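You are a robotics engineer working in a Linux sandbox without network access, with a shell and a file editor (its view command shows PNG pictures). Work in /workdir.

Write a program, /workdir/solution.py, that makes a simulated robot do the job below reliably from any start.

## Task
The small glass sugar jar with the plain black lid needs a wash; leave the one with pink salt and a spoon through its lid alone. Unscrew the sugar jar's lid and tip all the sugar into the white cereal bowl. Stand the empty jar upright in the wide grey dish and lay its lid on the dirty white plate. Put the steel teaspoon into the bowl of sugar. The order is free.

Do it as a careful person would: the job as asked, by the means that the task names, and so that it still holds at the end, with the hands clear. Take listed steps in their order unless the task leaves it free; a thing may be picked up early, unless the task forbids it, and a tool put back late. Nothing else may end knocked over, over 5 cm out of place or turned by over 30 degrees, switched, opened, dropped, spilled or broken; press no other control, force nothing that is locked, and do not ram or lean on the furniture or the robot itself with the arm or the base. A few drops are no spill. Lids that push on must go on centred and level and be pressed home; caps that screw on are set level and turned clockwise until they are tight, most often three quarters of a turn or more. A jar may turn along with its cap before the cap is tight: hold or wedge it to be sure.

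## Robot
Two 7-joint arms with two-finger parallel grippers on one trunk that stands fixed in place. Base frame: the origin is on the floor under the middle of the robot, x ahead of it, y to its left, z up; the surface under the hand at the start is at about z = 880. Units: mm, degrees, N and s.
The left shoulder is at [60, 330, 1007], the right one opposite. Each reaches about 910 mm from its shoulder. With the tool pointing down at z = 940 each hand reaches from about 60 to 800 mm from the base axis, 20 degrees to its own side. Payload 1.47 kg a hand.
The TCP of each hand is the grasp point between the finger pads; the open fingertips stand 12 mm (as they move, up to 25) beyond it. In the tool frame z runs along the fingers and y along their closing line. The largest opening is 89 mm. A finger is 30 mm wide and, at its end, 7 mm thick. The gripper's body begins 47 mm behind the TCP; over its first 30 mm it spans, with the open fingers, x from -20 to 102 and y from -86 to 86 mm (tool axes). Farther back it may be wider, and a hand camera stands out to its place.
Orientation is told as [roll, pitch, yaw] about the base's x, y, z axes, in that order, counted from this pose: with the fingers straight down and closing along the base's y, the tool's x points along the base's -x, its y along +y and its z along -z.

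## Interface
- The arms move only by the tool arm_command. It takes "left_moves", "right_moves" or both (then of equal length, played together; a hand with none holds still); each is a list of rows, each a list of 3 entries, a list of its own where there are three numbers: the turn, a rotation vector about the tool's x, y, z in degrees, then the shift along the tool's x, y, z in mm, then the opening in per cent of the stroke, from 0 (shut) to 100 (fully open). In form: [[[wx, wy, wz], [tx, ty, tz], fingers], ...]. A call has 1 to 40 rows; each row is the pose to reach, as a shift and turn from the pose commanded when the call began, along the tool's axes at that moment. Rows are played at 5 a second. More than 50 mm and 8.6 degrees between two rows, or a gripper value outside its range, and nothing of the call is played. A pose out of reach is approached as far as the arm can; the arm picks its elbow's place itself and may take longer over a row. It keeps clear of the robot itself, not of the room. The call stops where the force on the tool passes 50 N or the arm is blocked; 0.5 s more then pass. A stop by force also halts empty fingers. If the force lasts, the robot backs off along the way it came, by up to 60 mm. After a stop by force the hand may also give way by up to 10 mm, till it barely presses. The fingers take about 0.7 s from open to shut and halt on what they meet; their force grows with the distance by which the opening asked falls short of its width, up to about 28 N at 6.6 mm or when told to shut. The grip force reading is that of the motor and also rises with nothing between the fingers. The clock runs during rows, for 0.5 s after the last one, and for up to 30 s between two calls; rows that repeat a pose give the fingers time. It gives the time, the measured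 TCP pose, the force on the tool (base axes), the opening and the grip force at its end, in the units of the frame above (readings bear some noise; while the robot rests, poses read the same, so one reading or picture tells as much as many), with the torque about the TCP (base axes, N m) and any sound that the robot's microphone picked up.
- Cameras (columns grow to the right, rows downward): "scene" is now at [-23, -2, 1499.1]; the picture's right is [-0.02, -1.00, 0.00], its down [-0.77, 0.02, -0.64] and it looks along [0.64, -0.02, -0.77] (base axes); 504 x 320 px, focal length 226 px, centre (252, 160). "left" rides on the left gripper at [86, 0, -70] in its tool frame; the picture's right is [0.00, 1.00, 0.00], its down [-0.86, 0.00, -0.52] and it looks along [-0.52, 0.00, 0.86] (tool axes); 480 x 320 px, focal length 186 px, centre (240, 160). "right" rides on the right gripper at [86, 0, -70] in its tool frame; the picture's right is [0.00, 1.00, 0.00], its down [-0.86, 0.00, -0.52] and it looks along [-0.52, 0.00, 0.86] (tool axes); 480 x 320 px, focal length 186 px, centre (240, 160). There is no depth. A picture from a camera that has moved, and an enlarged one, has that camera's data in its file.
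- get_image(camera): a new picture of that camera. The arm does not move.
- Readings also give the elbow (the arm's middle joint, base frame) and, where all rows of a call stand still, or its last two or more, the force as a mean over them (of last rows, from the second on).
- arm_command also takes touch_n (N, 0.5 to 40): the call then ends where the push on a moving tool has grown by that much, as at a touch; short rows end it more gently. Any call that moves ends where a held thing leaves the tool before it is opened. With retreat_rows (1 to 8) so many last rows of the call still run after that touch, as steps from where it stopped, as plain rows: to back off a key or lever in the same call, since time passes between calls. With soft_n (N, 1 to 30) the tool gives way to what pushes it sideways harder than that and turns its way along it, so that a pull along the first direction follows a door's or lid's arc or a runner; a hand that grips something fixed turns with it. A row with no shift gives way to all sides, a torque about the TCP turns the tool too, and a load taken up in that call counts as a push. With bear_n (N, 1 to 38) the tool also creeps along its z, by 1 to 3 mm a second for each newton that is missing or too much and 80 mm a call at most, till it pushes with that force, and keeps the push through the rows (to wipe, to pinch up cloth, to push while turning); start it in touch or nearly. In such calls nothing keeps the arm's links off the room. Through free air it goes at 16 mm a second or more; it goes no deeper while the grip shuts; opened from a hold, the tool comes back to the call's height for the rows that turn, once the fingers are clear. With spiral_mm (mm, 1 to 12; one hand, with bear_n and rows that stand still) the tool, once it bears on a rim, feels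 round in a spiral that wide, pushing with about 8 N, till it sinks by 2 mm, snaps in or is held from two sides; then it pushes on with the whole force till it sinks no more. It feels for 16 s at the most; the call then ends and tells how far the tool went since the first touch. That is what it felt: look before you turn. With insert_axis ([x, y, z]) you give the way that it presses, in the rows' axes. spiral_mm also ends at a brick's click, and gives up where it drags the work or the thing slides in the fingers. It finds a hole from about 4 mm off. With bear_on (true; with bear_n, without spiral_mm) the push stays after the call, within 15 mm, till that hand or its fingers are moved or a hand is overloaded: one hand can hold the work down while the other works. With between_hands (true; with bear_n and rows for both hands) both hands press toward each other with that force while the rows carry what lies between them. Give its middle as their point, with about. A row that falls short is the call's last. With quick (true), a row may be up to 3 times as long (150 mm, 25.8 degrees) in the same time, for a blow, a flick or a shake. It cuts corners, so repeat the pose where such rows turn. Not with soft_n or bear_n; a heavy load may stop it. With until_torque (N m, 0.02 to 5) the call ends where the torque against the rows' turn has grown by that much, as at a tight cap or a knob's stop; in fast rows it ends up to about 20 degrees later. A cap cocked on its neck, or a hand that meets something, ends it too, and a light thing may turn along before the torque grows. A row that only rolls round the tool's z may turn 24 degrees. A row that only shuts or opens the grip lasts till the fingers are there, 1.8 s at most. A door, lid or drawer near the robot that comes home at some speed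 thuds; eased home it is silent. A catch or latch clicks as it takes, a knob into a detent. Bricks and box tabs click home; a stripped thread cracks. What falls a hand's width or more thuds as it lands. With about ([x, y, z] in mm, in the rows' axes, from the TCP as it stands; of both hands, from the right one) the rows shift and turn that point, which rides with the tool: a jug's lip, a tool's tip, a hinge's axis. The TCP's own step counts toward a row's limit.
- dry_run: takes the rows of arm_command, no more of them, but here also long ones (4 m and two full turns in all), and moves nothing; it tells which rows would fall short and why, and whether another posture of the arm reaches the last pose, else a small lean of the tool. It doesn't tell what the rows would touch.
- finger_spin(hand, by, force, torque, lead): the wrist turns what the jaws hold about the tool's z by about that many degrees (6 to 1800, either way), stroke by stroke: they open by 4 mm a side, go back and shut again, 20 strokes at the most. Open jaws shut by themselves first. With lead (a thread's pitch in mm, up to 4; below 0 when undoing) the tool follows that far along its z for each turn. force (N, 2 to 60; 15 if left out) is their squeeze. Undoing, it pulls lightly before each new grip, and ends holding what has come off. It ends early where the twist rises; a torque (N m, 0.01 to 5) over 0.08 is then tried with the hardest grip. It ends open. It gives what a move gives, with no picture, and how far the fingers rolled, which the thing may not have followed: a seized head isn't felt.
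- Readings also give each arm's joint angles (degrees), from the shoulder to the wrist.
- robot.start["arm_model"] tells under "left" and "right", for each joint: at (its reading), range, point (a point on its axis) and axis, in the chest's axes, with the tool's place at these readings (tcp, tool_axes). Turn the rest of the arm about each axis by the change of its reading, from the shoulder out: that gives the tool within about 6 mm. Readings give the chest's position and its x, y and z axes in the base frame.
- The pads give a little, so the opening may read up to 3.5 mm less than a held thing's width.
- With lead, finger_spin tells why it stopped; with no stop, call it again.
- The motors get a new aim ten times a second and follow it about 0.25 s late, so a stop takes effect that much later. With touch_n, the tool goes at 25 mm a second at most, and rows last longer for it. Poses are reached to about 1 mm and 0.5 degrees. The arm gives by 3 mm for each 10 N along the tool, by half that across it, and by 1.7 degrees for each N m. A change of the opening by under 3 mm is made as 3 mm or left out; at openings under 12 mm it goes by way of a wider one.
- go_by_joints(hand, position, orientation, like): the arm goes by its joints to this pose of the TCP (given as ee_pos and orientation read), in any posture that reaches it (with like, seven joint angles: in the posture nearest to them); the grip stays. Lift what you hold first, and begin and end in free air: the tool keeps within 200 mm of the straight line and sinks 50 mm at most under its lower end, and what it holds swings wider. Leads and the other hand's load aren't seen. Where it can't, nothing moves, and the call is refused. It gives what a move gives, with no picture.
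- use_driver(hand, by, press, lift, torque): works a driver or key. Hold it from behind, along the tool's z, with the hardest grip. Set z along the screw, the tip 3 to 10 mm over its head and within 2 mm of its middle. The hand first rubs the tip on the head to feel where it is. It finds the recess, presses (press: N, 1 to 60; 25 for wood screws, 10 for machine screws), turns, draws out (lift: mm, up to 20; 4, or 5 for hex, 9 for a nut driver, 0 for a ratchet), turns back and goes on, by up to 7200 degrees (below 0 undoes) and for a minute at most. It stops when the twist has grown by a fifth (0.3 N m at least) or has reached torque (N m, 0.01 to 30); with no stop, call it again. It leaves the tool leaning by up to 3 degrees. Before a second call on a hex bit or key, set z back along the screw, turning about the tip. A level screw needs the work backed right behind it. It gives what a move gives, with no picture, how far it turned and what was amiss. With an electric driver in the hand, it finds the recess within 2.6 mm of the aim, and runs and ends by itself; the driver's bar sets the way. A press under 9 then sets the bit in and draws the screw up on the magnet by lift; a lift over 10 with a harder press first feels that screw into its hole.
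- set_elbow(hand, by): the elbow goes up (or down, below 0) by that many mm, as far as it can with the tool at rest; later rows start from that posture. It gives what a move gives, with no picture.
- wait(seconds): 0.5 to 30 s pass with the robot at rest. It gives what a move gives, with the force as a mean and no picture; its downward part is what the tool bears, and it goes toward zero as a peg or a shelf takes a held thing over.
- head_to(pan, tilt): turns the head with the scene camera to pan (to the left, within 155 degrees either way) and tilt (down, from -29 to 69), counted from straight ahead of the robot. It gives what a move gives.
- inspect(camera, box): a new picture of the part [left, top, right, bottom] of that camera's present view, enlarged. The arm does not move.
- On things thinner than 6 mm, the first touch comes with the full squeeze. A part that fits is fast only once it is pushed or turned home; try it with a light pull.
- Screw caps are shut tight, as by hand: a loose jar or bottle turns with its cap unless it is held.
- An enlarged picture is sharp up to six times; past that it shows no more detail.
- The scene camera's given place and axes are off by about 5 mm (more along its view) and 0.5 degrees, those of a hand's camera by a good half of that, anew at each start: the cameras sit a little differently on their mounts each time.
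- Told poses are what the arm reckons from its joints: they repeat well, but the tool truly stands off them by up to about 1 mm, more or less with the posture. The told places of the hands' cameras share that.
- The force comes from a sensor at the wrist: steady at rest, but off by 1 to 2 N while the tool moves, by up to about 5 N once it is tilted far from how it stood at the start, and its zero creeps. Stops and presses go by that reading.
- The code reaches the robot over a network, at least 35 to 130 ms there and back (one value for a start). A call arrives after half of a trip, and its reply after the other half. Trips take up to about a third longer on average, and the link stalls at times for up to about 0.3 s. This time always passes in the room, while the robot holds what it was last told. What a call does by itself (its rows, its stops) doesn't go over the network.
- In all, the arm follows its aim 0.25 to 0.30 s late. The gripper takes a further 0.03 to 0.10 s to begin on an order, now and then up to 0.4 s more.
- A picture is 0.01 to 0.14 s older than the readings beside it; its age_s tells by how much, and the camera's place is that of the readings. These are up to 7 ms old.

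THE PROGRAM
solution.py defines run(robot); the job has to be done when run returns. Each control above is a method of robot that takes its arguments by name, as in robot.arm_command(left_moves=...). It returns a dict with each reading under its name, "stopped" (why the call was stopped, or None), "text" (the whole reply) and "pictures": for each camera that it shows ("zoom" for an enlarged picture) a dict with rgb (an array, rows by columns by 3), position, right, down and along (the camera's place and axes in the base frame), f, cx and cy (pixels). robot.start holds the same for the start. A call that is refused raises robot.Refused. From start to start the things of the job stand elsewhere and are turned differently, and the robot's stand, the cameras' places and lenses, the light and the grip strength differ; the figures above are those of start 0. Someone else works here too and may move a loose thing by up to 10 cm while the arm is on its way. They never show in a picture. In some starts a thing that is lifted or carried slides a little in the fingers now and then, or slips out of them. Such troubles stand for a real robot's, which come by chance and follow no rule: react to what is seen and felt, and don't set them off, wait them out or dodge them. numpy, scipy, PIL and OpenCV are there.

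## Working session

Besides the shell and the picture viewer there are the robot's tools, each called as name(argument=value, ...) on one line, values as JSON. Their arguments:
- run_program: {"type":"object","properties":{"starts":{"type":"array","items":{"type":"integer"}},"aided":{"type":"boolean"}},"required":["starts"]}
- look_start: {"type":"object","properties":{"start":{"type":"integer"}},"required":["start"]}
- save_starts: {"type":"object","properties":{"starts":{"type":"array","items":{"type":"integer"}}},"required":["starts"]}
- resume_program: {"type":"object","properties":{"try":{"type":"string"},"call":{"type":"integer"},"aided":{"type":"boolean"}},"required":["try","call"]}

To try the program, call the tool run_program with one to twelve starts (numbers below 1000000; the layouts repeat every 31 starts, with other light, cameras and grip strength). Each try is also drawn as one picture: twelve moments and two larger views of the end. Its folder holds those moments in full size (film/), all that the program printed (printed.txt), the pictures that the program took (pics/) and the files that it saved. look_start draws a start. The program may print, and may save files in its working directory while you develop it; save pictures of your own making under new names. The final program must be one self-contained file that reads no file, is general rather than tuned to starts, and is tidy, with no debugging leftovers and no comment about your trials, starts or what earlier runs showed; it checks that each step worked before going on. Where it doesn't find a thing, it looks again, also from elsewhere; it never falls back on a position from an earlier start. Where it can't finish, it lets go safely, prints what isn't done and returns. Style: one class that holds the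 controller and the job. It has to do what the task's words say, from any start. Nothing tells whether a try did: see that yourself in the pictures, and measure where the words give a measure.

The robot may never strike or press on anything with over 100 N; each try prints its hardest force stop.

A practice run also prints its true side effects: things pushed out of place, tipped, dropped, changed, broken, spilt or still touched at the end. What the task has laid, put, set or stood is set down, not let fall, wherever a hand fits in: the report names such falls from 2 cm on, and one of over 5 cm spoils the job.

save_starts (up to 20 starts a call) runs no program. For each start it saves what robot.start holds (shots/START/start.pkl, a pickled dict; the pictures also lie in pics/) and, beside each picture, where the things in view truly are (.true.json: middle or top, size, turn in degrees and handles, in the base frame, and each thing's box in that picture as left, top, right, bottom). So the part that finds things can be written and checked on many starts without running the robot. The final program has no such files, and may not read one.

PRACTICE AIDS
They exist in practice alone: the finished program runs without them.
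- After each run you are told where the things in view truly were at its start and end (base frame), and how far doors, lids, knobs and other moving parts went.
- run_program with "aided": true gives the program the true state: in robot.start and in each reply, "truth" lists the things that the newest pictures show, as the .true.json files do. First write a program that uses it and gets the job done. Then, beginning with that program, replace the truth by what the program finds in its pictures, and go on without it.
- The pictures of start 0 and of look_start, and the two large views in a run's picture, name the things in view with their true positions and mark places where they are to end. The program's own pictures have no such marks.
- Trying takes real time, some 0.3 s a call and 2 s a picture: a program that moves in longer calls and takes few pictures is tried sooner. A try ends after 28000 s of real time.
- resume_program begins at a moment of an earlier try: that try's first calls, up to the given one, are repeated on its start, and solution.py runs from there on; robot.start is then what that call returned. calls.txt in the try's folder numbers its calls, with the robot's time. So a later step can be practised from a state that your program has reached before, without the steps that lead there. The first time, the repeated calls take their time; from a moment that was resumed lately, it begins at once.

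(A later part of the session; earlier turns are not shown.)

```bash
cd /workdir && cat runs/019_start67/log.txt | cut -c1-220 | tail -90
```

```text
      route right 1 [74]
      find 44 bowl survey [625.9, 12.3, 880.0]  score 1.20 shown 3.00 off 0.1 0.1s
        true bowl err [-2.1, 1.3] 0 score 1.20 shown 3.00 44 survey
      find 45 dish survey [444.6, -428.1, 880.0]  score 1.16 shown 2.59 off 5.3 0.1s
        true dish err [-6.4, 2.9] 0 score 1.16 shown 2.59 45 survey
      find 46 plate survey [702.4, 251.3, 880.0]  score 1.19 shown 2.87 off 5.2 0.1s
        true plate err [-2.6, 1.3] 0 score 1.19 shown 2.87 46 survey
      find 47 jar survey [439.7, -432.2, 886.0]  score 0.84 shown 2.48 off 5.5 0.1s
        true jar err [-8.3, 4.8] 0 score 0.84 shown 2.48 47 survey
      find 48 lid survey [703.3, 251.4, 886.0]  score 1.26 shown 3.00 off 8.1 0.0s
        true lid err [-2.7, 1.4] 0 score 1.26 shown 3.00 48 survey
      find 49 spoon survey [656.9, -175.7, 880.0] 75.1 score 1.10 shown 3.00 off 20.9 1.4s
        true spoon err [-5.1, -0.7] 5.1 score 1.10 shown 3.00 49 survey
      plan plan_pinch left cost 19.3 [-9.3, -13.9, 11.5] [49, 56, -22, 49, 28, 63, 88] 0.2s
      plan plan_pinch left cost 15.7 [8.9, 13.7, 12.2] [39, 54, 2, 49, 6, 61, -84] 0.2s
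      plan plan_pinch right cost 2.1 [0.4, 0.5, 12.3] [-3, 29, 22, 91, -11, 63, -38] 0.2s
      plan plan_pinch right cost 8.0 [-2.1, 0.5, 11.2] [24, 26, -11, 93, 7, 59, 131] 0.2s
      plan plan_dip left cost 5.5 [116.6, 42.2, 43.5, -75.7] [41, 18, -9, 110, 95, 13, 66] 0.8s
      plan plan_dip left cost 4.1 [137.8, 36.0, 35.2, -133.2] [48, 20, -20, 117, -13, -3, 6] 0.8s
      plan plan_dip right cost 2.5 [-162.7, 35.0, 61.1, 9.7] [1, 29, 37, 98, -50, 31, -131] 0.9s
      plan plan_dip right cost 2.5 [-150.2, 38.6, 63.9, -22.6] [21, 23, 10, 105, -12, 16, 10] 0.8s
      route right 1 [77]
    300.0 approach right [634.5, -174.5, 996.4] F [-0.2, -0.3, 0.0] T [0.04, -0.02, -0.02] w 30.0 0.1 
      find 50 spoon fetch_spoon/approach [664.5, -175.0, 880.0] 71.0 score 0.35 shown 3.00 off 27.0 1.5s
!! poor spoon err [2.5, -0.0] 1.0 score 0.35 shown 3.00 50 fetch_spoon/approach
Trouble: the spoon is no longer where it was.
    302.5 release right [634.6, -174.5, 996.4] F [0.1, -0.1, -0.1] T [0.02, 0.02, -0.02] w 30.0 0.2 
    303.9 shift right [634.4, -174.9, 1060.3] F [0.2, -0.3, -0.3] T [0.05, 0.03, -0.01] w 30.0 0.1 
    305.2 shift right [605.4, -182.6, 1100.9] F [0.2, -0.1, -0.1] T [0.02, 0.04, 0.0] w 30.0 0.1 
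      route right 1 [73]
      find 51 bowl survey [625.9, 12.1, 880.0]  score 1.22 shown 3.00 off 0.3 0.1s
        true bowl err [-2.1, 1.1] 0 score 1.22 shown 3.00 51 survey
      find 52 dish survey [444.9, -427.9, 880.0]  score 1.19 shown 2.61 off 5.2 0.1s
        true dish err [-6.1, 3.1] 0 score 1.19 shown 2.61 52 survey
      find 53 plate survey [702.4, 251.5, 880.0]  score 1.20 shown 2.87 off 5.2 0.1s
        true plate err [-2.6, 1.5] 0 score 1.20 shown 2.87 53 survey
      find 54 jar survey [439.4, -432.4, 886.0]  score 0.88 shown 2.48 off 5.7 0.1s
        true jar err [-8.6, 4.6] 0 score 0.88 shown 2.48 54 survey
      find 55 lid survey [702.5, 251.8, 886.0]  score 1.27 shown 3.00 off 9.1 0.0s
        true lid err [-3.5, 1.8] 0 score 1.27 shown 3.00 55 survey
      find 56 spoon survey [657.5, -176.3, 880.0] 74.8 score 1.13 shown 3.00 off 21.6 1.6s
        true spoon err [-4.5, -1.3] 4.8 score 1.13 shown 3.00 56 survey
      plan plan_pinch left cost 19.4 [-9.4, -13.9, 12.1] [49, 56, -23, 49, 29, 64, 88] 0.3s
      plan plan_pinch left cost 15.8 [10.2, 13.9, 10.2] [36, 54, 6, 51, 4, 60, -84] 0.3s
      plan plan_pinch right cost 2.1 [1.8, -0.5, 11.3] [-2, 27, 21, 93, -10, 60, -39] 0.3s
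      plan plan_pinch right cost 7.9 [-2.4, -0.6, 11.7] [13, 26, 2, 93, 1, 60, 134] 0.3s
      plan plan_dip left cost 6.3 [71.1, 35.6, 38.2, 159.0] [37, 28, -23, 95, 66, 63, 58] 1.0s
      plan plan_dip left cost 5.7 [-149.2, 39.4, 46.0, -89.8] [71, 47, -43, 76, -24, 65, 84] 1.0s
      plan plan_dip right cost 1.9 [152.0, 38.4, 63.3, 4.4] [18, 33, 28, 84, -57, 63, -86] 1.0s
      plan plan_dip right cost 2.5 [-175.5, 38.7, 64.3, 10.8] [20, 25, 15, 98, -46, 33, 62] 1.0s
      route right 1 [77]
    322.3 approach right [632.8, -174.8, 996.6] F [-0.1, 0.1, -0.1] T [-0.01, -0.02, 0.01] w 30.0 0.1 
      find 57 spoon fetch_spoon/approach [664.6, -174.2, 880.0] 71.3 score 0.35 shown 2.99 off 26.8 1.4s
!! poor spoon err [2.6, 0.8] 1.3 score 0.35 shown 2.99 57 fetch_spoon/approach
Trouble: the spoon is no longer where it was.
    324.8 release right [632.8, -174.4, 996.4] F [0.1, 0.1, -0.3] T [-0.01, 0.02, 0.01] w 30.0 0.2 
    326.2 shift right [632.2, -175.2, 1061.2] F [0.3, -0.1, -0.4] T [0.0, 0.05, -0.01] w 30.0 0.0 
    327.4 shift right [603.9, -182.9, 1101.5] F [0.3, 0.0, -0.5] T [0.0, 0.06, -0.01] w 30.0 0.1 
      route right 1 [74]
      find 58 bowl survey [626.0, 12.3, 880.0]  score 1.23 shown 3.00 off 0.2 0.1s
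        true bowl err [-2.0, 1.3] 0 score 1.23 shown 3.00 58 survey
      find 59 dish survey [444.6, -428.0, 880.0]  score 1.18 shown 2.66 off 5.3 0.1s
        true dish err [-6.4, 3.0] 0 score 1.18 shown 2.66 59 survey
      find 60 plate survey [702.4, 251.3, 880.0]  score 1.19 shown 2.88 off 5.2 0.1s
        true plate err [-2.6, 1.3] 0 score 1.19 shown 2.88 60 survey
      find 61 jar survey [439.1, -433.0, 886.0]  score 0.81 shown 2.47 off 5.7 0.1s
        true jar err [-8.9, 4.0] 0 score 0.81 shown 2.47 61 survey
      find 62 lid survey [703.2, 251.6, 886.0]  score 1.25 shown 3.00 off 8.4 0.0s
        true lid err [-2.8, 1.6] 0 score 1.25 shown 3.00 62 survey
      find 63 spoon survey [657.0, -175.8, 880.0] 74.8 score 1.14 shown 3.00 off 20.9 1.6s
        true spoon err [-5.0, -0.8] 4.8 score 1.14 shown 3.00 63 survey
      plan plan_pinch left cost 19.4 [-9.1, -13.9, 13.2] [46, 55, -15, 49, 21, 63, 90] 0.3s
      plan plan_pinch left cost 15.6 [10.0, 13.5, 10.9] [35, 55, 9, 49, 1, 61, -82] 0.3s
      plan plan_pinch right cost 2.2 [3.5, -0.1, 12.2] [8, 25, 8, 95, -1, 58, -45] 0.3s
      plan plan_pinch right cost 7.9 [-3.0, -0.5, 11.7] [25, 26, -12, 93, 9, 60, 129] 0.3s
      plan plan_dip left cost 5.5 [118.9, 40.7, 33.1, -78.2] [20, 19, 16, 110, 81, 3, 76] 0.8s
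      plan plan_dip left cost 3.5 [-180.0, 36.3, 33.6, -140.8] [81, 36, -53, 102, -25, 29, 63] 0.8s
      plan plan_dip right cost 1.8 [-180.0, 37.2, 63.3, 10.2] [15, 27, 22, 95, -46, 39, -116] 0.8s
      plan plan_dip right cost 2.4 [-131.6, 38.2, 59.2, -8.6] [20, 24, 12, 102, 15, 22, -31] 0.9s
      route right 1 [88]
    342.8 approach right [631.7, -176.8, 997.0] F [0.1, -0.1, -0.4] T [0.01, 0.02, 0.0] w 30.0 0.1 
      find 64 spoon fetch_spoon/approach [665.0, -173.6, 880.0] 71.2 score 0.41 shown 2.99 off 26.9 1.6s
!! poor spoon err [3.0, 1.4] 1.2 score 0.41 shown 2.99 64 fetch_spoon/approach
Trouble: the spoon is no longer where it was.
    345.4 release right [631.7, -176.8, 997.0] F [0.2, -0.3, -0.5] T [0.04, 0.04, 0.0] w 30.0 0.0 
    346.8 shift right [631.2, -177.9, 1061.8] F [0.1, -0.2, -0.6] T [0.04, 0.01, -0.01] w 30.0 0.1 
    348.0 shift right [602.4, -186.4, 1101.1] F [0.0, 0.0, -0.6] T [-0.01, 0.01, 0.01] w 30.0 0.1 
      route right 1 [83]
Not done: the spoon is not in the bowl.
Done 351.5
```

```bash
cd /workdir && grep -n "spoon\|stopped\|Trouble" runs/019_start67/log.txt | cut -c1-200 | head -50; ls runs/019_start67 runs/019_start67/pics | head -120
```

```text
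156:      find 24 spoon survey [696.9, -146.9, 880.0] 28.1 score 0.74 shown 3.00 off 174.5 7.7s
157:        true spoon err [-3.1, 0.1] -0.9 score 0.74 shown 3.00 24 survey
168:      find 25 spoon fetch_spoon/approach [701.7, -149.0, 880.0] 30.0 score 0.61 shown 2.93 off 5.3 1.4s
169:        true spoon err [1.7, -2.0] 1.0 score 0.61 shown 2.93 25 fetch_spoon/approach
170:      use spoon/r:3 [1.6, 0.7, 10.8] [21, 38, -8, 73, 7, 67, -16]
173:      find 26 spoon fetch_spoon/close_in [703.6, -148.9, 880.0] 30.3 score 0.65 shown 0.95 off 1.9 0.5s
174:        true spoon err [3.6, -1.9] 1.3 score 0.65 shown 0.95 26 fetch_spoon/close_in
176:      find 27 spoon fetch_spoon/close_in [702.4, -149.2, 880.0] 30.0 score 0.62 shown 0.77 off 0.7 0.5s
177:        true spoon err [2.4, -2.2] 1.0 score 0.62 shown 0.77 27 fetch_spoon/close_in
178:    216.9 fetch_spoon right [692.2, -154.7, 918.6] F [0.4, -0.1, 0.0] T [0.0, 0.06, 0.0] w 29.5 0.0 
179:    218.8 fetch_spoon right [692.3, -154.5, 905.1] F [-0.4, -0.1, 0.3] T [-0.02, 0.0, -0.01] w 29.5 0.0 touch
182:        inhand spoon [10.0, -0.2, 19.5] 4 7.2
183:    221.8 fetch_spoon right [692.1, -155.6, 929.2] F [-0.2, 0.3, -0.3] T [-0.05, -0.01, -0.02] w 7.2 28.0 
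185:!! stopped 224.3 stopped in row 6 (right hand): the held thing left the tool; the commanded pose is now the measured one
186:        inhand spoon [-53.9, -23.9, 104.8] 155 0.0
187:        inhand spoon [-54.6, -23.0, 105.8] 150 0.0
188:Trouble: the spoon slipped out of the right hand.
203:      find 33 spoon survey [631.9, -164.9, 880.0] 60.5 score 0.81 shown 3.00 off 62.2 1.6s
204:        true spoon err [-6.1, 0.1] 2.5 score 0.81 shown 3.00 33 survey
215:      find 34 spoon fetch_spoon/approach [640.1, -163.4, 880.0] 60.0 score 0.64 shown 3.00 off 8.3 1.6s
216:        true spoon err [2.1, 1.6] 2.0 score 0.64 shown 3.00 34 fetch_spoon/approach
217:      use spoon/r:3 [0.4, 0.4, 12.7] [5, 26, 12, 93, -5, 61, -42]
220:      find 35 spoon fetch_spoon/close_in [642.6, -160.5, 880.0] 60.0 score 0.73 shown 0.97 off 3.8 0.5s
221:        true spoon err [4.6, 4.5] 2.0 score 0.73 shown 0.97 35 fetch_spoon/close_in
223:      find 36 spoon fetch_spoon/close_in [644.1, -158.0, 880.0] 59.8 score 0.68 shown 0.80 off 6.7 0.5s
224:        true spoon err [6.1, 7.0] 1.8 score 0.68 shown 0.80 36 fetch_spoon/close_in
225:    255.0 fetch_spoon right [634.0, -174.5, 918.1] F [0.3, -0.3, -0.3] T [0.02, 0.06, 0.0] w 30.0 0.1 
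226:    257.0 fetch_spoon right [634.1, -174.1, 904.8] F [-0.2, 0.1, 0.0] T [-0.01, 0.0, -0.01] w 30.0 0.0 touch
228:!! stopped 259.0 stopped in row 1 (right hand): the held thing left the tool; the commanded pose is now the measured one
230:Trouble: the right hand missed the spoon.
231:!! MOVED spoon [647.0, -168.0, 885.0] [661.0, -176.0, 885.0] 173 t 260.0 hand dist before [788, 26] after [788, 26] ['run', 'back_off', 'release', 'g', 'fingers']
246:      find 42 spoon survey [657.3, -176.1, 880.0] 75.0 score 1.15 shown 3.00 off 21.4 1.4s
247:        true spoon err [-4.7, -1.1] 5.0 score 1.15 shown 3.00 42 survey
258:      find 43 spoon fetch_spoon/approach [663.6, -177.5, 880.0] 70.8 score 0.32 shown 2.99 off 27.4 1.4s
259:!! poor spoon err [1.6, -2.5] 0.8 score 0.32 shown 2.99 43 fetch_spoon/approach
260:Trouble: the spoon is no longer where it was.
275:      find 49 spoon survey [656.9, -175.7, 880.0] 75.1 score 1.10 shown 3.00 off 20.9 1.4s
276:        true spoon err [-5.1, -0.7] 5.1 score 1.10 shown 3.00 49 survey
287:      find 50 spoon fetch_spoon/approach [664.5, -175.0, 880.0] 71.0 score 0.35 shown 3.00 off 27.0 1.5s
288:!! poor spoon err [2.5, -0.0] 1.0 score 0.35 shown 3.00 50 fetch_spoon/approach
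289:Trouble: the spoon is no longer where it was.
304:      find 56 spoon survey [657.5, -176.3, 880.0] 74.8 score 1.13 shown 3.00 off 21.6 1.6s
305:        true spoon err [-4.5, -1.3] 4.8 score 1.13 shown 3.00 56 survey
316:      find 57 spoon fetch_spoon/approach [664.6, -174.2, 880.0] 71.3 score 0.35 shown 2.99 off 26.8 1.4s
317:!! poor spoon err [2.6, 0.8] 1.3 score 0.35 shown 2.99 57 fetch_spoon/approach
318:Trouble: the spoon is no longer where it was.
333:      find 63 spoon survey [657.0, -175.8, 880.0] 74.8 score 1.14 shown 3.00 off 20.9 1.6s
334:        true spoon err [-5.0, -0.8] 4.8 score 1.14 shown 3.00 63 survey
345:      find 64 spoon fetch_spoon/approach [665.0, -173.6, 880.0] 71.2 score 0.41 shown 2.99 off 26.9 1.6s
346:!! poor spoon err [3.0, 1.4] 1.2 score 0.41 shown 2.99 64 fetch_spoon/approach
runs/019_start67:
calls.txt
film
film.png
log.txt
looks.pkl
pics
printed.txt
solution.py

runs/019_start67/pics:
000_left.json
000_left.png
000_right.json
000_right.png
000_scene.json
000_scene.png
013_scene.json
013_scene.png
014_zoom.json
014_zoom.png
015_left.json
015_left.png
016_right.json
016_right.png
020_left.json
020_left.png
029_right.json
029_right.png
034_scene.json
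034_scene.png
045_scene.json
045_scene.png
046_left.json
046_left.png
047_right.json
047_right.png
049_right.json
049_right.png
051_right.json
051_right.png
053_right.json
053_right.png
063_left.json
063_left.png
092_scene.json
092_scene.png
093_left.json
093_left.png
094_right.json
094_right.png
100_left.json
100_left.png
116_scene.json
116_scene.png
117_left.json
117_left.png
118_right.json
118_right.png
120_right.json
120_right.png
122_right.json
122_right.png
124_right.json
124_right.png
135_scene.json
135_scene.png
136_left.json
136_left.png
137_right.json
137_right.png
139_scene.json
139_scene.png
140_left.json
140_left.png
141_right.json
141_right.png
149_scene.json
149_scene.png
150_left.json
150_left.png
151_right.json
151_right.png
152_right.json
152_right.png
157_right.json
157_right.png
166_scene.json
166_scene.png
167_zoom.json
167_zoom.png
168_left.json
168_left.png
169_right.json
169_right.png
176_scene.json
176_scene.png
177_left.json
177_left.png
178_right.json
178_right.png
181_right.json
181_right.png
183_right.json
183_right.png
201_scene.json
201_scene.png
202_zoom.json
202_zoom.png
203_left.json
203_left.png
204_right.json
204_right.png
209_scene.json
209_scene.png
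210_left.json
210_left.png
211_right.json
211_right.png
214_right.json
```

```bash
cd /workdir && cat src/a_head.py src/d_see.py
```

```text
"""Empty the sugar jar into the cereal bowl, then put jar, lid and teaspoon in their places.

One hand holds the jar from the side while the other unscrews the lid from above. Every move is
first rehearsed on a model of the arms. Lengths are in mm and angles in degrees.
"""
from collections import Counter
from contextlib import suppress
from functools import partial
from types import SimpleNamespace

import cv2
import numpy as np
from scipy import ndimage
from scipy.spatial.transform import Rotation

HANDS = ("left", "right")
CAMERAS = ("scene", *HANDS)
OTHER = {"left": "right", "right": "left"}
SIDE = {"left": 1, "right": -1}
UP = np.array([0.0, 0.0, 1.0])
TOOL_DOWN = np.diag([-1.0, 1.0, -1.0])
COUNTER = 880.0
STROKE = 89.0

# Round things: radius of the floor, radius and height of the rim, height of the floor.
SHAPES = {
    "bowl": (40, 75, 68, 9),
    "dish": (50, 115, 45, 6),
    "plate": (60, 100, 20, 6),
    "jar": (0, 34, 111, 111),
    "lid": (0, 34, 20, 20),
}
# How round things look: the radius and height of their outlines, then by how much they are darker and
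# cooler than what is around them (too little, enough, not yet too much, too much).
LOOKS = {
    "bowl": ([(74, 68)], (-1.2, -0.8, 0.15, 0.5), (-0.02, 0.05, 0.3, 0.45)),
    "dish": ([(114, 46)], (-0.1, 0.15, 1.1, 1.6), (-0.02, 0.05, 0.3, 0.45)),
    "plate": ([(99, 20)], (-1.0, -0.7, 0.05, 0.3), (-0.02, 0.05, 0.3, 0.45)),
    "jar": ([(31.5, 108)], (0.4, 1.2, 8, 9), None),
    "lid": ([(31.5, 17)], (0.4, 1.2, 8, 9), None),
    "open jar": ([(33, 84), (33, 6)], None, None),
}
HEADINGS = np.arange(0.0, 360, 6)
CELL = 2.5
FOUND, SURE = 0.42, 0.5
CLOSE, MOVED, LOST = 7.0, 15.0, 80.0
CLUTTER_HEIGHT = 260.0
JAR_WIDTH, JAR_HEIGHT, LID_TOP = 66.0, 105.0, 111.0
LID_GRIP = 19.0
THREAD_PITCH = 3.0
SPOON_OPENING = 30.0

# Side grips on the jar (pitch of the hand, height over the foot). The low one leaves room for the
# other hand on the lid; the high one keeps the hand over the rims of bowl and dish.
LOW_GRIP, HIGH_GRIP = (10.0, 56.0), (18.0, 76.0)
CARRY_GRIPS = (HIGH_GRIP, (40.0, 76.0))
JAR_DEPTH = 4.0
LIFT = 22.0
# A jar that slides down in the fingers ends up hanging by its neck.
SLIDE, NECK_GRIP, NECK_WIDTH = 28.0, 108.0, 57.0

# The robot as balls (x, y, z, radius). Those of a finger count y from its pad.
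FINGER_BALLS = np.array([(9, 4, 12, 7), (-9, 4, 12, 7), (0, 9, -12, 15), (0, 22, -42, 16), (0, 30, -62, 15)], float)
HAND_BALLS = np.array([(3, 27, -72, 27), (3, -27, -72, 27), (0, 14, -110, 39), (0, -14, -110, 39), (0, 0, -150, 45),
                       (-44, 0, -97, 18), (-44, 0, -113, 18), (93, 0, -85, 23), (62, 0, -108, 17),
                       (0, 0, -195, 41), (0, 0, -240, 42), (0, 0, -270, 42)], float)
# Those of the forearm have their share of its length from the wrist, and their shift along the wrist's hinge.
FOREARM_BALLS = np.array([(0, -15, 50), (0, 62, 50), (0.2, 62, 46), (0.4, 25, 58), (0.6, 0, 52), (0.8, 0, 54), (1, 0, 58)])
ARM_RADII = np.r_[FOREARM_BALLS[:, 2], 70, 62, 62, 62]
TRUNK_BALLS = np.array([(-70, 0, z, 85) for z in range(950, 1451, 100)] + [(-40, 0, 1500, 100)], float)
JOINT_LOW = np.array([-155, -45, -155, 38, -155, -77, -155], float)
JOINT_HIGH = np.array([155, 100, 155, 160, 155, 138, 155], float)
GOOD, BEARABLE = 12.0, 45.0
ROUNDS, POURS = 14, 3


def turn(vector):
    """Rotation matrices of rotation vectors."""
    return Rotation.from_rotvec(vector, degrees=True).as_matrix()


def turn_between(start, end):
    """Rotation vectors, in base axes, that take one orientation to the other."""
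    step = end @ np.swapaxes(start, -1, -2)
    sine = (step[..., [2, 0, 1], [1, 2, 0]] - step[..., [1, 2, 0], [2, 0, 1]]) / 2
    size = np.linalg.norm(sine, axis=-1, keepdims=True) + 1e-12
    cosine = (np.trace(step, axis1=-2, axis2=-1)[..., None] - 1) / 2
    return sine / size * np.degrees(np.arctan2(size, cosine))


def along(length, direction=UP):
    """Vectors of the given lengths in a direction."""
    return np.asarray(length, float)[..., None] * direction


def level(heading):
    """Horizontal unit vectors."""
    angle = np.radians(heading)
    return np.stack([np.cos(angle), np.sin(angle), np.zeros_like(angle)], -1)


def bearing(vector):
    """Heading of vectors, seen from above."""
    return np.degrees(np.arctan2(vector[..., 1], vector[..., 0]))


def facing(heading, pitch, roll=0.0):
    """Tool orientation with the fingers along a heading, pitched down, and the camera on top."""
    return (turn(along(heading)) @ turn(along(pitch - 90, np.array([0, 1, 0]))) @ TOOL_DOWN
            @ turn(along(180 + roll)))


def apart(one, other):
    """Horizontal distance."""
    return np.linalg.norm((one - other)[..., :2], axis=-1)


def square(span, cell=CELL):
    """A level grid of offsets that reaches so far to each side."""
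    steps = np.arange(-(span // cell), span // cell + 1) * cell
    return np.dstack(np.meshgrid(steps, steps, 0.0, indexing="ij"))


def between(start, end, step, angle):
    """Poses that lead straight from one pose to another in steps no larger than given."""
    shift, spin = end[0] - start[0], turn_between(start[1], end[1])
    count = int(np.ceil(max(np.linalg.norm(shift, axis=-1).max() / step,
                            np.linalg.norm(spin, axis=-1).max() / angle, 1)))
    return [(start[0] + shift * k / count, turn(spin * k / count) @ start[1]) for k in range(1, count + 1)]


def cheapest(options):
    return min(options, key=lambda option: option.cost)


class Job:
    """Controls both arms and does the job. A step that goes wrong raises RuntimeError."""

    def __init__(self, robot):
        self.robot = robot
        self.state = dict(robot.start)
        self.random = np.random.default_rng(0)
        self.arms = {hand: self.arm_model(hand) for hand in HANDS}
        self.aim = {hand: self.pose(hand) for hand in HANDS}
        self.opening = {hand: STROKE for hand in HANDS}
        self.held = {hand: None for hand in HANDS}
        self.ahead = robot.start["head pan, tilt"][0]
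        self.middle = along(COUNTER) + 540 * level(self.ahead)
        self.at, self.doubt = {}, {}
        self.refused = []
        self.spoon_heading = 0.0
        self.clutter = self.gaps = self.spots = self.came_from = None
        self.opened = self.poured = self.dipped = False
        self.pours = 0
        self.first_views = [self.view(picture, camera) for camera, picture in robot.start["pictures"].items()]


    # ------------------------------------------------------------------ seeing

    def view(self, picture, camera):
        """A picture as layers: lightness, warmth, bare counter and nearness of the robot's own parts."""
        position, axes = np.array(picture["position"]), np.array([picture[key] for key in ("right", "down", "along")])
        red, green, blue = np.log(picture["rgb"].astype(np.float32) + 8).transpose(2, 0, 1)
        rows, columns = np.mgrid[2:red.shape[0]:4, 2:red.shape[1]:4]
        rays = np.dstack([columns - picture["cx"], rows - picture["cy"], np.full(rows.shape, picture["f"])]) @ axes
        rays /= np.linalg.norm(rays, axis=2, keepdims=True)
        nearness = np.zeros(rows.shape, np.float32)
        for hand in HANDS:
            centres, radii = self.balls(hand, self.joints(hand), self.state[f"{hand}_width"], self.held[hand])
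            for offset, radius in zip(centres[0] - position, radii + (-1 if hand == camera else 10)):
                distance = np.linalg.norm(offset)
                if distance > radius + 5:
                    hidden = rays @ offset > np.sqrt(distance ** 2 - radius ** 2)
                    nearness = np.maximum(nearness, hidden / np.float32(distance))
        nearness = cv2.resize(nearness, red.shape[::-1], interpolation=cv2.INTER_NEAREST)
        colours = np.dstack([(red + green + blue) / 3, (red + green) / 2 - blue, red - green])
        view = SimpleNamespace(position=position, axes=axes, f=picture["f"], middle=(picture["cx"], picture["cy"]))
        view.layers = np.dstack([colours[..., :2], self.bare_counter(view, colours, nearness == 0), 1 - nearness])
        return view

    def snap(self, camera, zoom=False):
        """A new view from a camera; with zoom, enlarged on the middle of the counter and the things found so far."""
        view = self.view(self.robot.get_image(camera=camera)["pictures"][camera], camera)
        if zoom:
            areas = [self.middle + square(300, 300)] + [place + along(40) + square(130, 130) for place in self.at.values()]
            corners = np.clip(self.project(view, np.reshape(areas, (-1, 3))), 0, view.layers.shape[1::-1])
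            if np.ptp(corners, axis=0).min() > 40:
                box = [int(edge) for edge in (*corners.min(0), *corners.max(0))]
                view = self.view(self.robot.inspect(camera=camera, box=box)["pictures"]["zoom"], camera)
        return view

    @staticmethod
    def project(view, points):
        """Column and row at which points show in a view."""
        local = (points - view.position) @ view.axes.T
        return (view.f * local[..., :2] / np.maximum(local[..., 2:], 1) + view.middle - 0.5).astype(np.float32)

    def sample(self, view, layers, points):
        return cv2.remap(layers.astype(np.float32), self.project(view, points), None, cv2.INTER_LINEAR)

    def flatten(self, view, points):
        """The layers of a view at a level grid of points, and the size of its pixels there in cells."""
        distance = np.linalg.norm(points - view.position, axis=-1)
        size = distance / view.f / CELL
        layers = cv2.GaussianBlur(view.layers[..., :3], (0, 0), np.clip(0.4 / size.min(), 0.3, 2))
        free = self.sample(view, view.layers[..., 3], points) > 1 - 1 / distance
        return *self.sample(view, layers, points).transpose(2, 0, 1), ndimage.minimum_filter(free, 5), np.maximum(size, 1)

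    def bare_counter(self, view, colours, free):
        """The pixels that show bare counter: large, smooth patches of its colour."""
        smooth = (ndimage.gaussian_gradient_magnitude(colours[..., 0], 1) < 0.028) & free
        colours = cv2.GaussianBlur(colours, (0, 0), 1.5)
        samples = self.sample(view, np.dstack([colours, smooth]), self.middle + square(300, 10)).reshape(-1, 4)
        samples = samples[samples[:, 3] > 0.99, :3]
        if len(samples) < 20:
            return np.zeros_like(smooth)
        usual = np.median(samples[samples[:, 1] >= np.percentile(samples[:, 1], 40)], 0)
        alike = np.all(np.abs(colours - usual + (0.3, -0.01, 0)) < (0.7, 0.075, 0.04), 2)
        labels = ndimage.label(ndimage.binary_opening(smooth & alike))[0]
        areas = np.bincount(labels.ravel())[1:]
        large = np.isin(labels, 1 + np.flatnonzero(areas > 0.15 * areas.max(initial=0)))
        return ndimage.binary_dilation(large, iterations=2)

    def map_clutter(self, views):
        """Carve away the space through which bare counter is seen; what stays on the counter is clutter."""
        grid, heights = self.middle + square(800, 10), np.arange(0.0, CLUTTER_HEIGHT, 10)
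        votes = np.array([sum(self.sample(view, view.layers[..., 2], grid + along(height)) > 0.5 for view in views)
                          for height in heights])
        sure = cv2.findNonZero(np.uint8(ndimage.binary_opening(votes[0] > 1, iterations=2)))
        if sure is None:
            raise RuntimeError("the counter was not found")
        counter = cv2.fillConvexPoly(np.zeros(grid.shape[:2], np.uint8), cv2.convexHull(sure), 1)
        taken = (votes[0] == 0) & (np.maximum.accumulate(counter) > 0)
        for name, place in self.at.items():
            taken &= apart(grid, place) > SHAPES[name][1] + 25
        steady = 50 * (ndimage.maximum_filter(ndimage.distance_transform_edt(taken), 5) - 0.9)
        self.clutter = np.minimum.accumulate(votes == 0) & taken & (heights[:, None, None] < steady)
        self.spots = grid[(ndimage.distance_transform_edt(counter) > 7) & ~taken]
        self.clear_away()

    def clear_away(self):
        """Take the spoon, once found, out of the clutter, and measure the room that is left."""
        if "spoon" in self.at:
            offsets = (self.middle + square(800, 10) - self.at["spoon"]) @ turn(along(self.spoon_heading))
            self.clutter &= np.any(np.abs(offsets[..., :2]) > (80, 30), 2)
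        self.gaps = 10 * ndimage.distance_transform_edt(np.pad(~self.clutter, ((0, 25), (0, 0), (0, 0)), constant_values=True))

    def room(self, points):
        """Distance from points to the clutter; till that is mapped, it may stand anywhere."""
        if self.clutter is None:
            return points[..., 2] - COUNTER - CLUTTER_HEIGHT
        cells = (points - self.middle + (800, 800, 0)) / 10
        return ndimage.map_coordinates(self.gaps, np.moveaxis(cells, -1, 0)[[2, 0, 1]], order=1, mode="nearest")

    @staticmethod
    def gather(image, pattern):
        """Weighted mean of an image under a pattern, for every place of the pattern."""
        pattern = (pattern / np.abs(pattern).sum()).astype(np.float32)
        return cv2.filter2D(image.astype(np.float32), -1, pattern, borderType=cv2.BORDER_CONSTANT)

    def match_round(self, name, view, points, expected):
        """How well a round thing would fit a view at each point, and how much of it would show.

        Where it is expected, its outline counts even if the light gives it another tone.
        """
        outlines, darker, cooler = LOOKS[name]
        fit = 1.0
        for radius, height in outlines[::-1]:
            light, warm, _, free, size = self.flatten(view, points + along(height))
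            offsets = square(radius + 25) @ (1, 1j, 0)
            out = np.abs(offsets) - radius
            ring = np.exp(-(out / 1.5) ** 2 / 2)
            across = ring * np.exp(2j * np.angle(offsets))
            slopes = [size * (ndimage.gaussian_filter(layer, blur, (1, 0)) + 1j * ndimage.gaussian_filter(layer, blur, (0, 1)))
                      for layer, blur in ((light, 0.7), (2 * warm, 1.2))]
            edges = free * np.sum(np.square(slopes), 0) / (np.sum(np.abs(slopes) ** 2, 0) + 0.012 ** 2)
            agreement = (self.gather(edges.real, across.real) + self.gather(edges.imag, across.imag)) * 2 / np.pi
            fit = fit * np.maximum(0.02, agreement) ** (1 / len(outlines))
        for layer, band in ((light, darker), (warm, cooler)):
            if band and free.any():
                layer = free * (layer - np.median(layer[free]))
                outside, inside = (self.gather(layer, zone) / (self.gather(free, zone) + 0.01)
                                   for zone in ((out > 5) & (out < 22), (out < -4) & (out > -35)))
                fit *= np.maximum(0.7 * expected, np.interp(outside - inside, band, (0, 1, 1, 0)))
        return fit[None], self.gather(free, ring)

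    def match_spoon(self, view, points):
        """The same for the spoon, for each heading: its head and handle must stand out from a quiet ground."""
        light, warm, bare, free, _ = self.flatten(view, points + along(8))

        def stand_out(layer, unit):
            usual = np.median(layer[free]) if free.any() else 0
            coded = np.clip(128 + free * (layer - usual) * 8 / unit, 0, 255).astype(np.uint8)
            return (coded.astype(float) - cv2.medianBlur(coded, 25)) / 8

        odd = stand_out(light, 0.1) ** 2 + np.minimum(0, stand_out(cv2.GaussianBlur(warm, (0, 0), 1), 0.04)) ** 2
        odd = free * odd / (1 + odd)
        solid, restless = ndimage.grey_closing(odd, 3), odd + 0.15 * ~free
        fits = []
        for heading in HEADINGS:
            x, y, _ = (square(100) @ turn(along(heading))).transpose(2, 0, 1)
            head = np.hypot((x - 47) / 1.5, y)
            handle = np.hypot(np.maximum(0, np.abs(x + 27) - 42), y)
            around = (head > 20) & (handle > 8)
            parts = [self.gather(solid, inner) - 1.5 * self.gather(restless, around & outer)
                     for inner, outer in ((head < 14, head < 30), (np.exp(-(handle / 3) ** 2), handle < 20))]
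            fits.append(np.sqrt(np.prod(np.maximum(0, parts), 0)))
        disc = np.linalg.norm(square(60), axis=2) < 60
        seen = self.gather(free, disc)
        return 1.3 * np.array(fits) * np.minimum(seen, 2.5 * self.gather(bare, disc)), seen

    def find(self, name, views, centre, span):
        """The best fit for a thing within span of a place; where it is known to have been, less will do.

        The views may disagree as far as they are in doubt.
        """
        kind = "open jar" if name == "jar" and self.opened else name
        points = centre + square(span + 25 + (SHAPES[name][1] if name in SHAPES else 70))
        headings = level(HEADINGS if name == "spoon" else np.zeros(1))

        def around(place, distance, direction):
            return (apart(points, place) < distance) & (headings @ direction > 0.95)[:, None, None]

        known = max(MOVED, self.doubt[name]) if name in self.at else 0
        expected = around(self.at.get(name, centre), known, level(self.spoon_heading * (name == "spoon")))
        total, shown, fits = 0.0, 0.0, []
        for view in views:
            if name == "spoon":
                fit, seen = self.match_spoon(view, points)
            else:
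                fit, seen = self.match_round(kind, view, points, expected[0] & (known < LOST))
            doubt = 2 + np.linalg.norm(view.position - centre) / 100
            slack = 2 * int(doubt / CELL) + 1
            total = total + ndimage.maximum_filter(fit, (3, slack, slack), mode=("wrap", "constant", "constant"))
            shown = shown + seen
            fits.append((fit, seen, doubt))
        score = total / (shown + 0.5) * (np.abs(points - centre).max(2) <= span) * (1 + 0.6 * expected)
        turned, *cell = np.unravel_index(score.argmax(), score.shape)
        best = points[tuple(cell)]
        results, weights = [], []
        for fit, seen, doubt in fits:
            fit = fit * around(best, 1.5 * doubt + 3, headings[turned]) + 1e-6 * around(best, 1, headings[turned])
            peak = np.maximum(0, fit - 0.85 * fit.max())
            peak /= peak.sum()
            doubt = 2 + (doubt - 2) / max(0.6, seen[tuple(cell)])
            results.append(np.r_[np.tensordot(peak.sum(0), points, 2), peak.sum((1, 2)) @ headings, doubt])
            weights.append(fit.max() ** 3 / doubt ** 2)
        place, direction, (doubt,) = np.split(np.average(results, 0, weights), (3, 6))
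        return SimpleNamespace(score=score.max(), place=place, heading=bearing(direction), doubt=doubt,
                               shown=shown[len(shown) // 2, len(shown) // 2])

    def lid_on_jar(self, views):
        """Whether the lid has fallen back onto the jar's mouth."""
        points = self.at["jar"] + square(90)
        fits = [self.match_round("jar", view, points, False)[0][0] for view in views]
        return np.mean([fit[apart(points, self.at["jar"]) < 25].max() for fit in fits]) > FOUND

    def handle_in_bowl(self, view, heading):
        """How clearly a view shows a thin line that rises from the bowl's floor over its rim at about this heading."""
        _, radius, height, depth = SHAPES["bowl"]
        heading, sway = np.mgrid[heading - 16:heading + 16:0.5, -20:21:4.0].reshape(2, -1, 1)
        floor = self.at["bowl"] + along(depth + 6) + along(sway, level(heading + 90))
        rim = self.at["bowl"] + along(height + 4) + radius * level(heading)
        lines = floor + np.linspace(0.5, 1.2, 24)[:, None] * (rim - floor)
        middle, *sides = (self.sample(view, view.layers, lines + side * level(heading + 90)) for side in (0, 8, -8))
        steps = np.array(sides)[..., 0] - middle[..., 0]
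        contrast = np.abs(steps).min(0) * (steps.prod(0) > 0)
        free = np.all(np.array([middle, *sides])[..., 3] == 1, 0)
        return np.max(np.sum(np.minimum(1, contrast / 0.12) * free, 1) / (np.sum(free, 1) + 3))

    def grains_in_jar(self, hand):
        """The share of the held jar's floor that is speckled."""
        view, (tcp, tool), offsets = self.snap(hand), self.pose(hand), square(24)
        floor = tcp + tool @ self.held[hand].foot + along(8) + offsets
        speckles = self.sample(view, cv2.cornerMinEigenVal(view.layers[..., 0].astype(np.float32), 5), floor)
        return np.mean(speckles[np.linalg.norm(offsets, axis=2) < 24] > 0.003)

    def believe(self, name, found, refine=True):
        """Take over a place that is new or, with refine, better seen than the known one. Says if it is new."""
        new = name not in self.at or apart(found.place, self.at[name]) > MOVED + found.doubt
        if new or refine and found.doubt < max(CLOSE, self.doubt[name]):
            self.at[name], self.doubt[name] = found.place, found.doubt
            if name == "spoon":
                self.spoon_heading = found.heading
        return new

    def has_moved(self, name, cameras=CAMERAS, refine=True):
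        """Look at a thing again, and say whether it has been moved."""
        found = self.find(name, [self.snap(camera) for camera in cameras], self.at[name], 125)
        if found.score < FOUND:
            if found.shown > 0.8:
                raise RuntimeError(f"the {name} is no longer where it was")
            return False
        return self.believe(name, found, refine)

    def survey(self):
        """Find the things that the next steps need, looking from more places while any is missing."""
        free = [hand for hand in HANDS if not self.held[hand]]
        for hand in free:
            self.park(hand)
        self.note(self.robot.head_to(pan=self.ahead, tilt=48))
        views = [self.snap("scene", zoom=True)] + [self.snap(hand) for hand in HANDS]
        if self.doubt.get("lid") == LOST and self.lid_on_jar(views):
            del self.at["lid"], self.doubt["lid"]
            self.opened = False
        names = ["bowl", "dish", "plate", "jar"] + ["lid"] * self.opened + ["spoon"] * (self.poured and not self.dipped)
        missing = [name for name in names if name not in [held.name for held in self.held.values() if held]]
        for attempt, aside in enumerate((None, 20, -10, 45)):
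            for hand in free if aside else ():
                self.travel(hand, self.overhead_posture(hand, aside))
                views.append(self.snap(hand))
                self.park(hand)
            if aside or self.clutter is not None:
                missing = [name for name in missing if not self.locate(name, views, widely=attempt > 1)]
            if not missing:
                break
        else:
            raise RuntimeError(f"the {missing[0]} was not found")
        if self.clutter is None:
            self.map_clutter(views + self.first_views + [self.snap("scene")])
        self.clear_away()

    def locate(self, name, views, widely):
        """Search for a thing near where it last was, or else anywhere."""
        areas = [(self.at[name], 125, FOUND)] if name in self.at else []
        if widely or not areas:
            areas.append((self.middle, 420 if name == "spoon" else 620, SURE))
        for centre, span, enough in areas:
            found = self.find(name, views, centre, span)
            if found.score > enough:
                self.believe(name, found)
                return True
        return False
```

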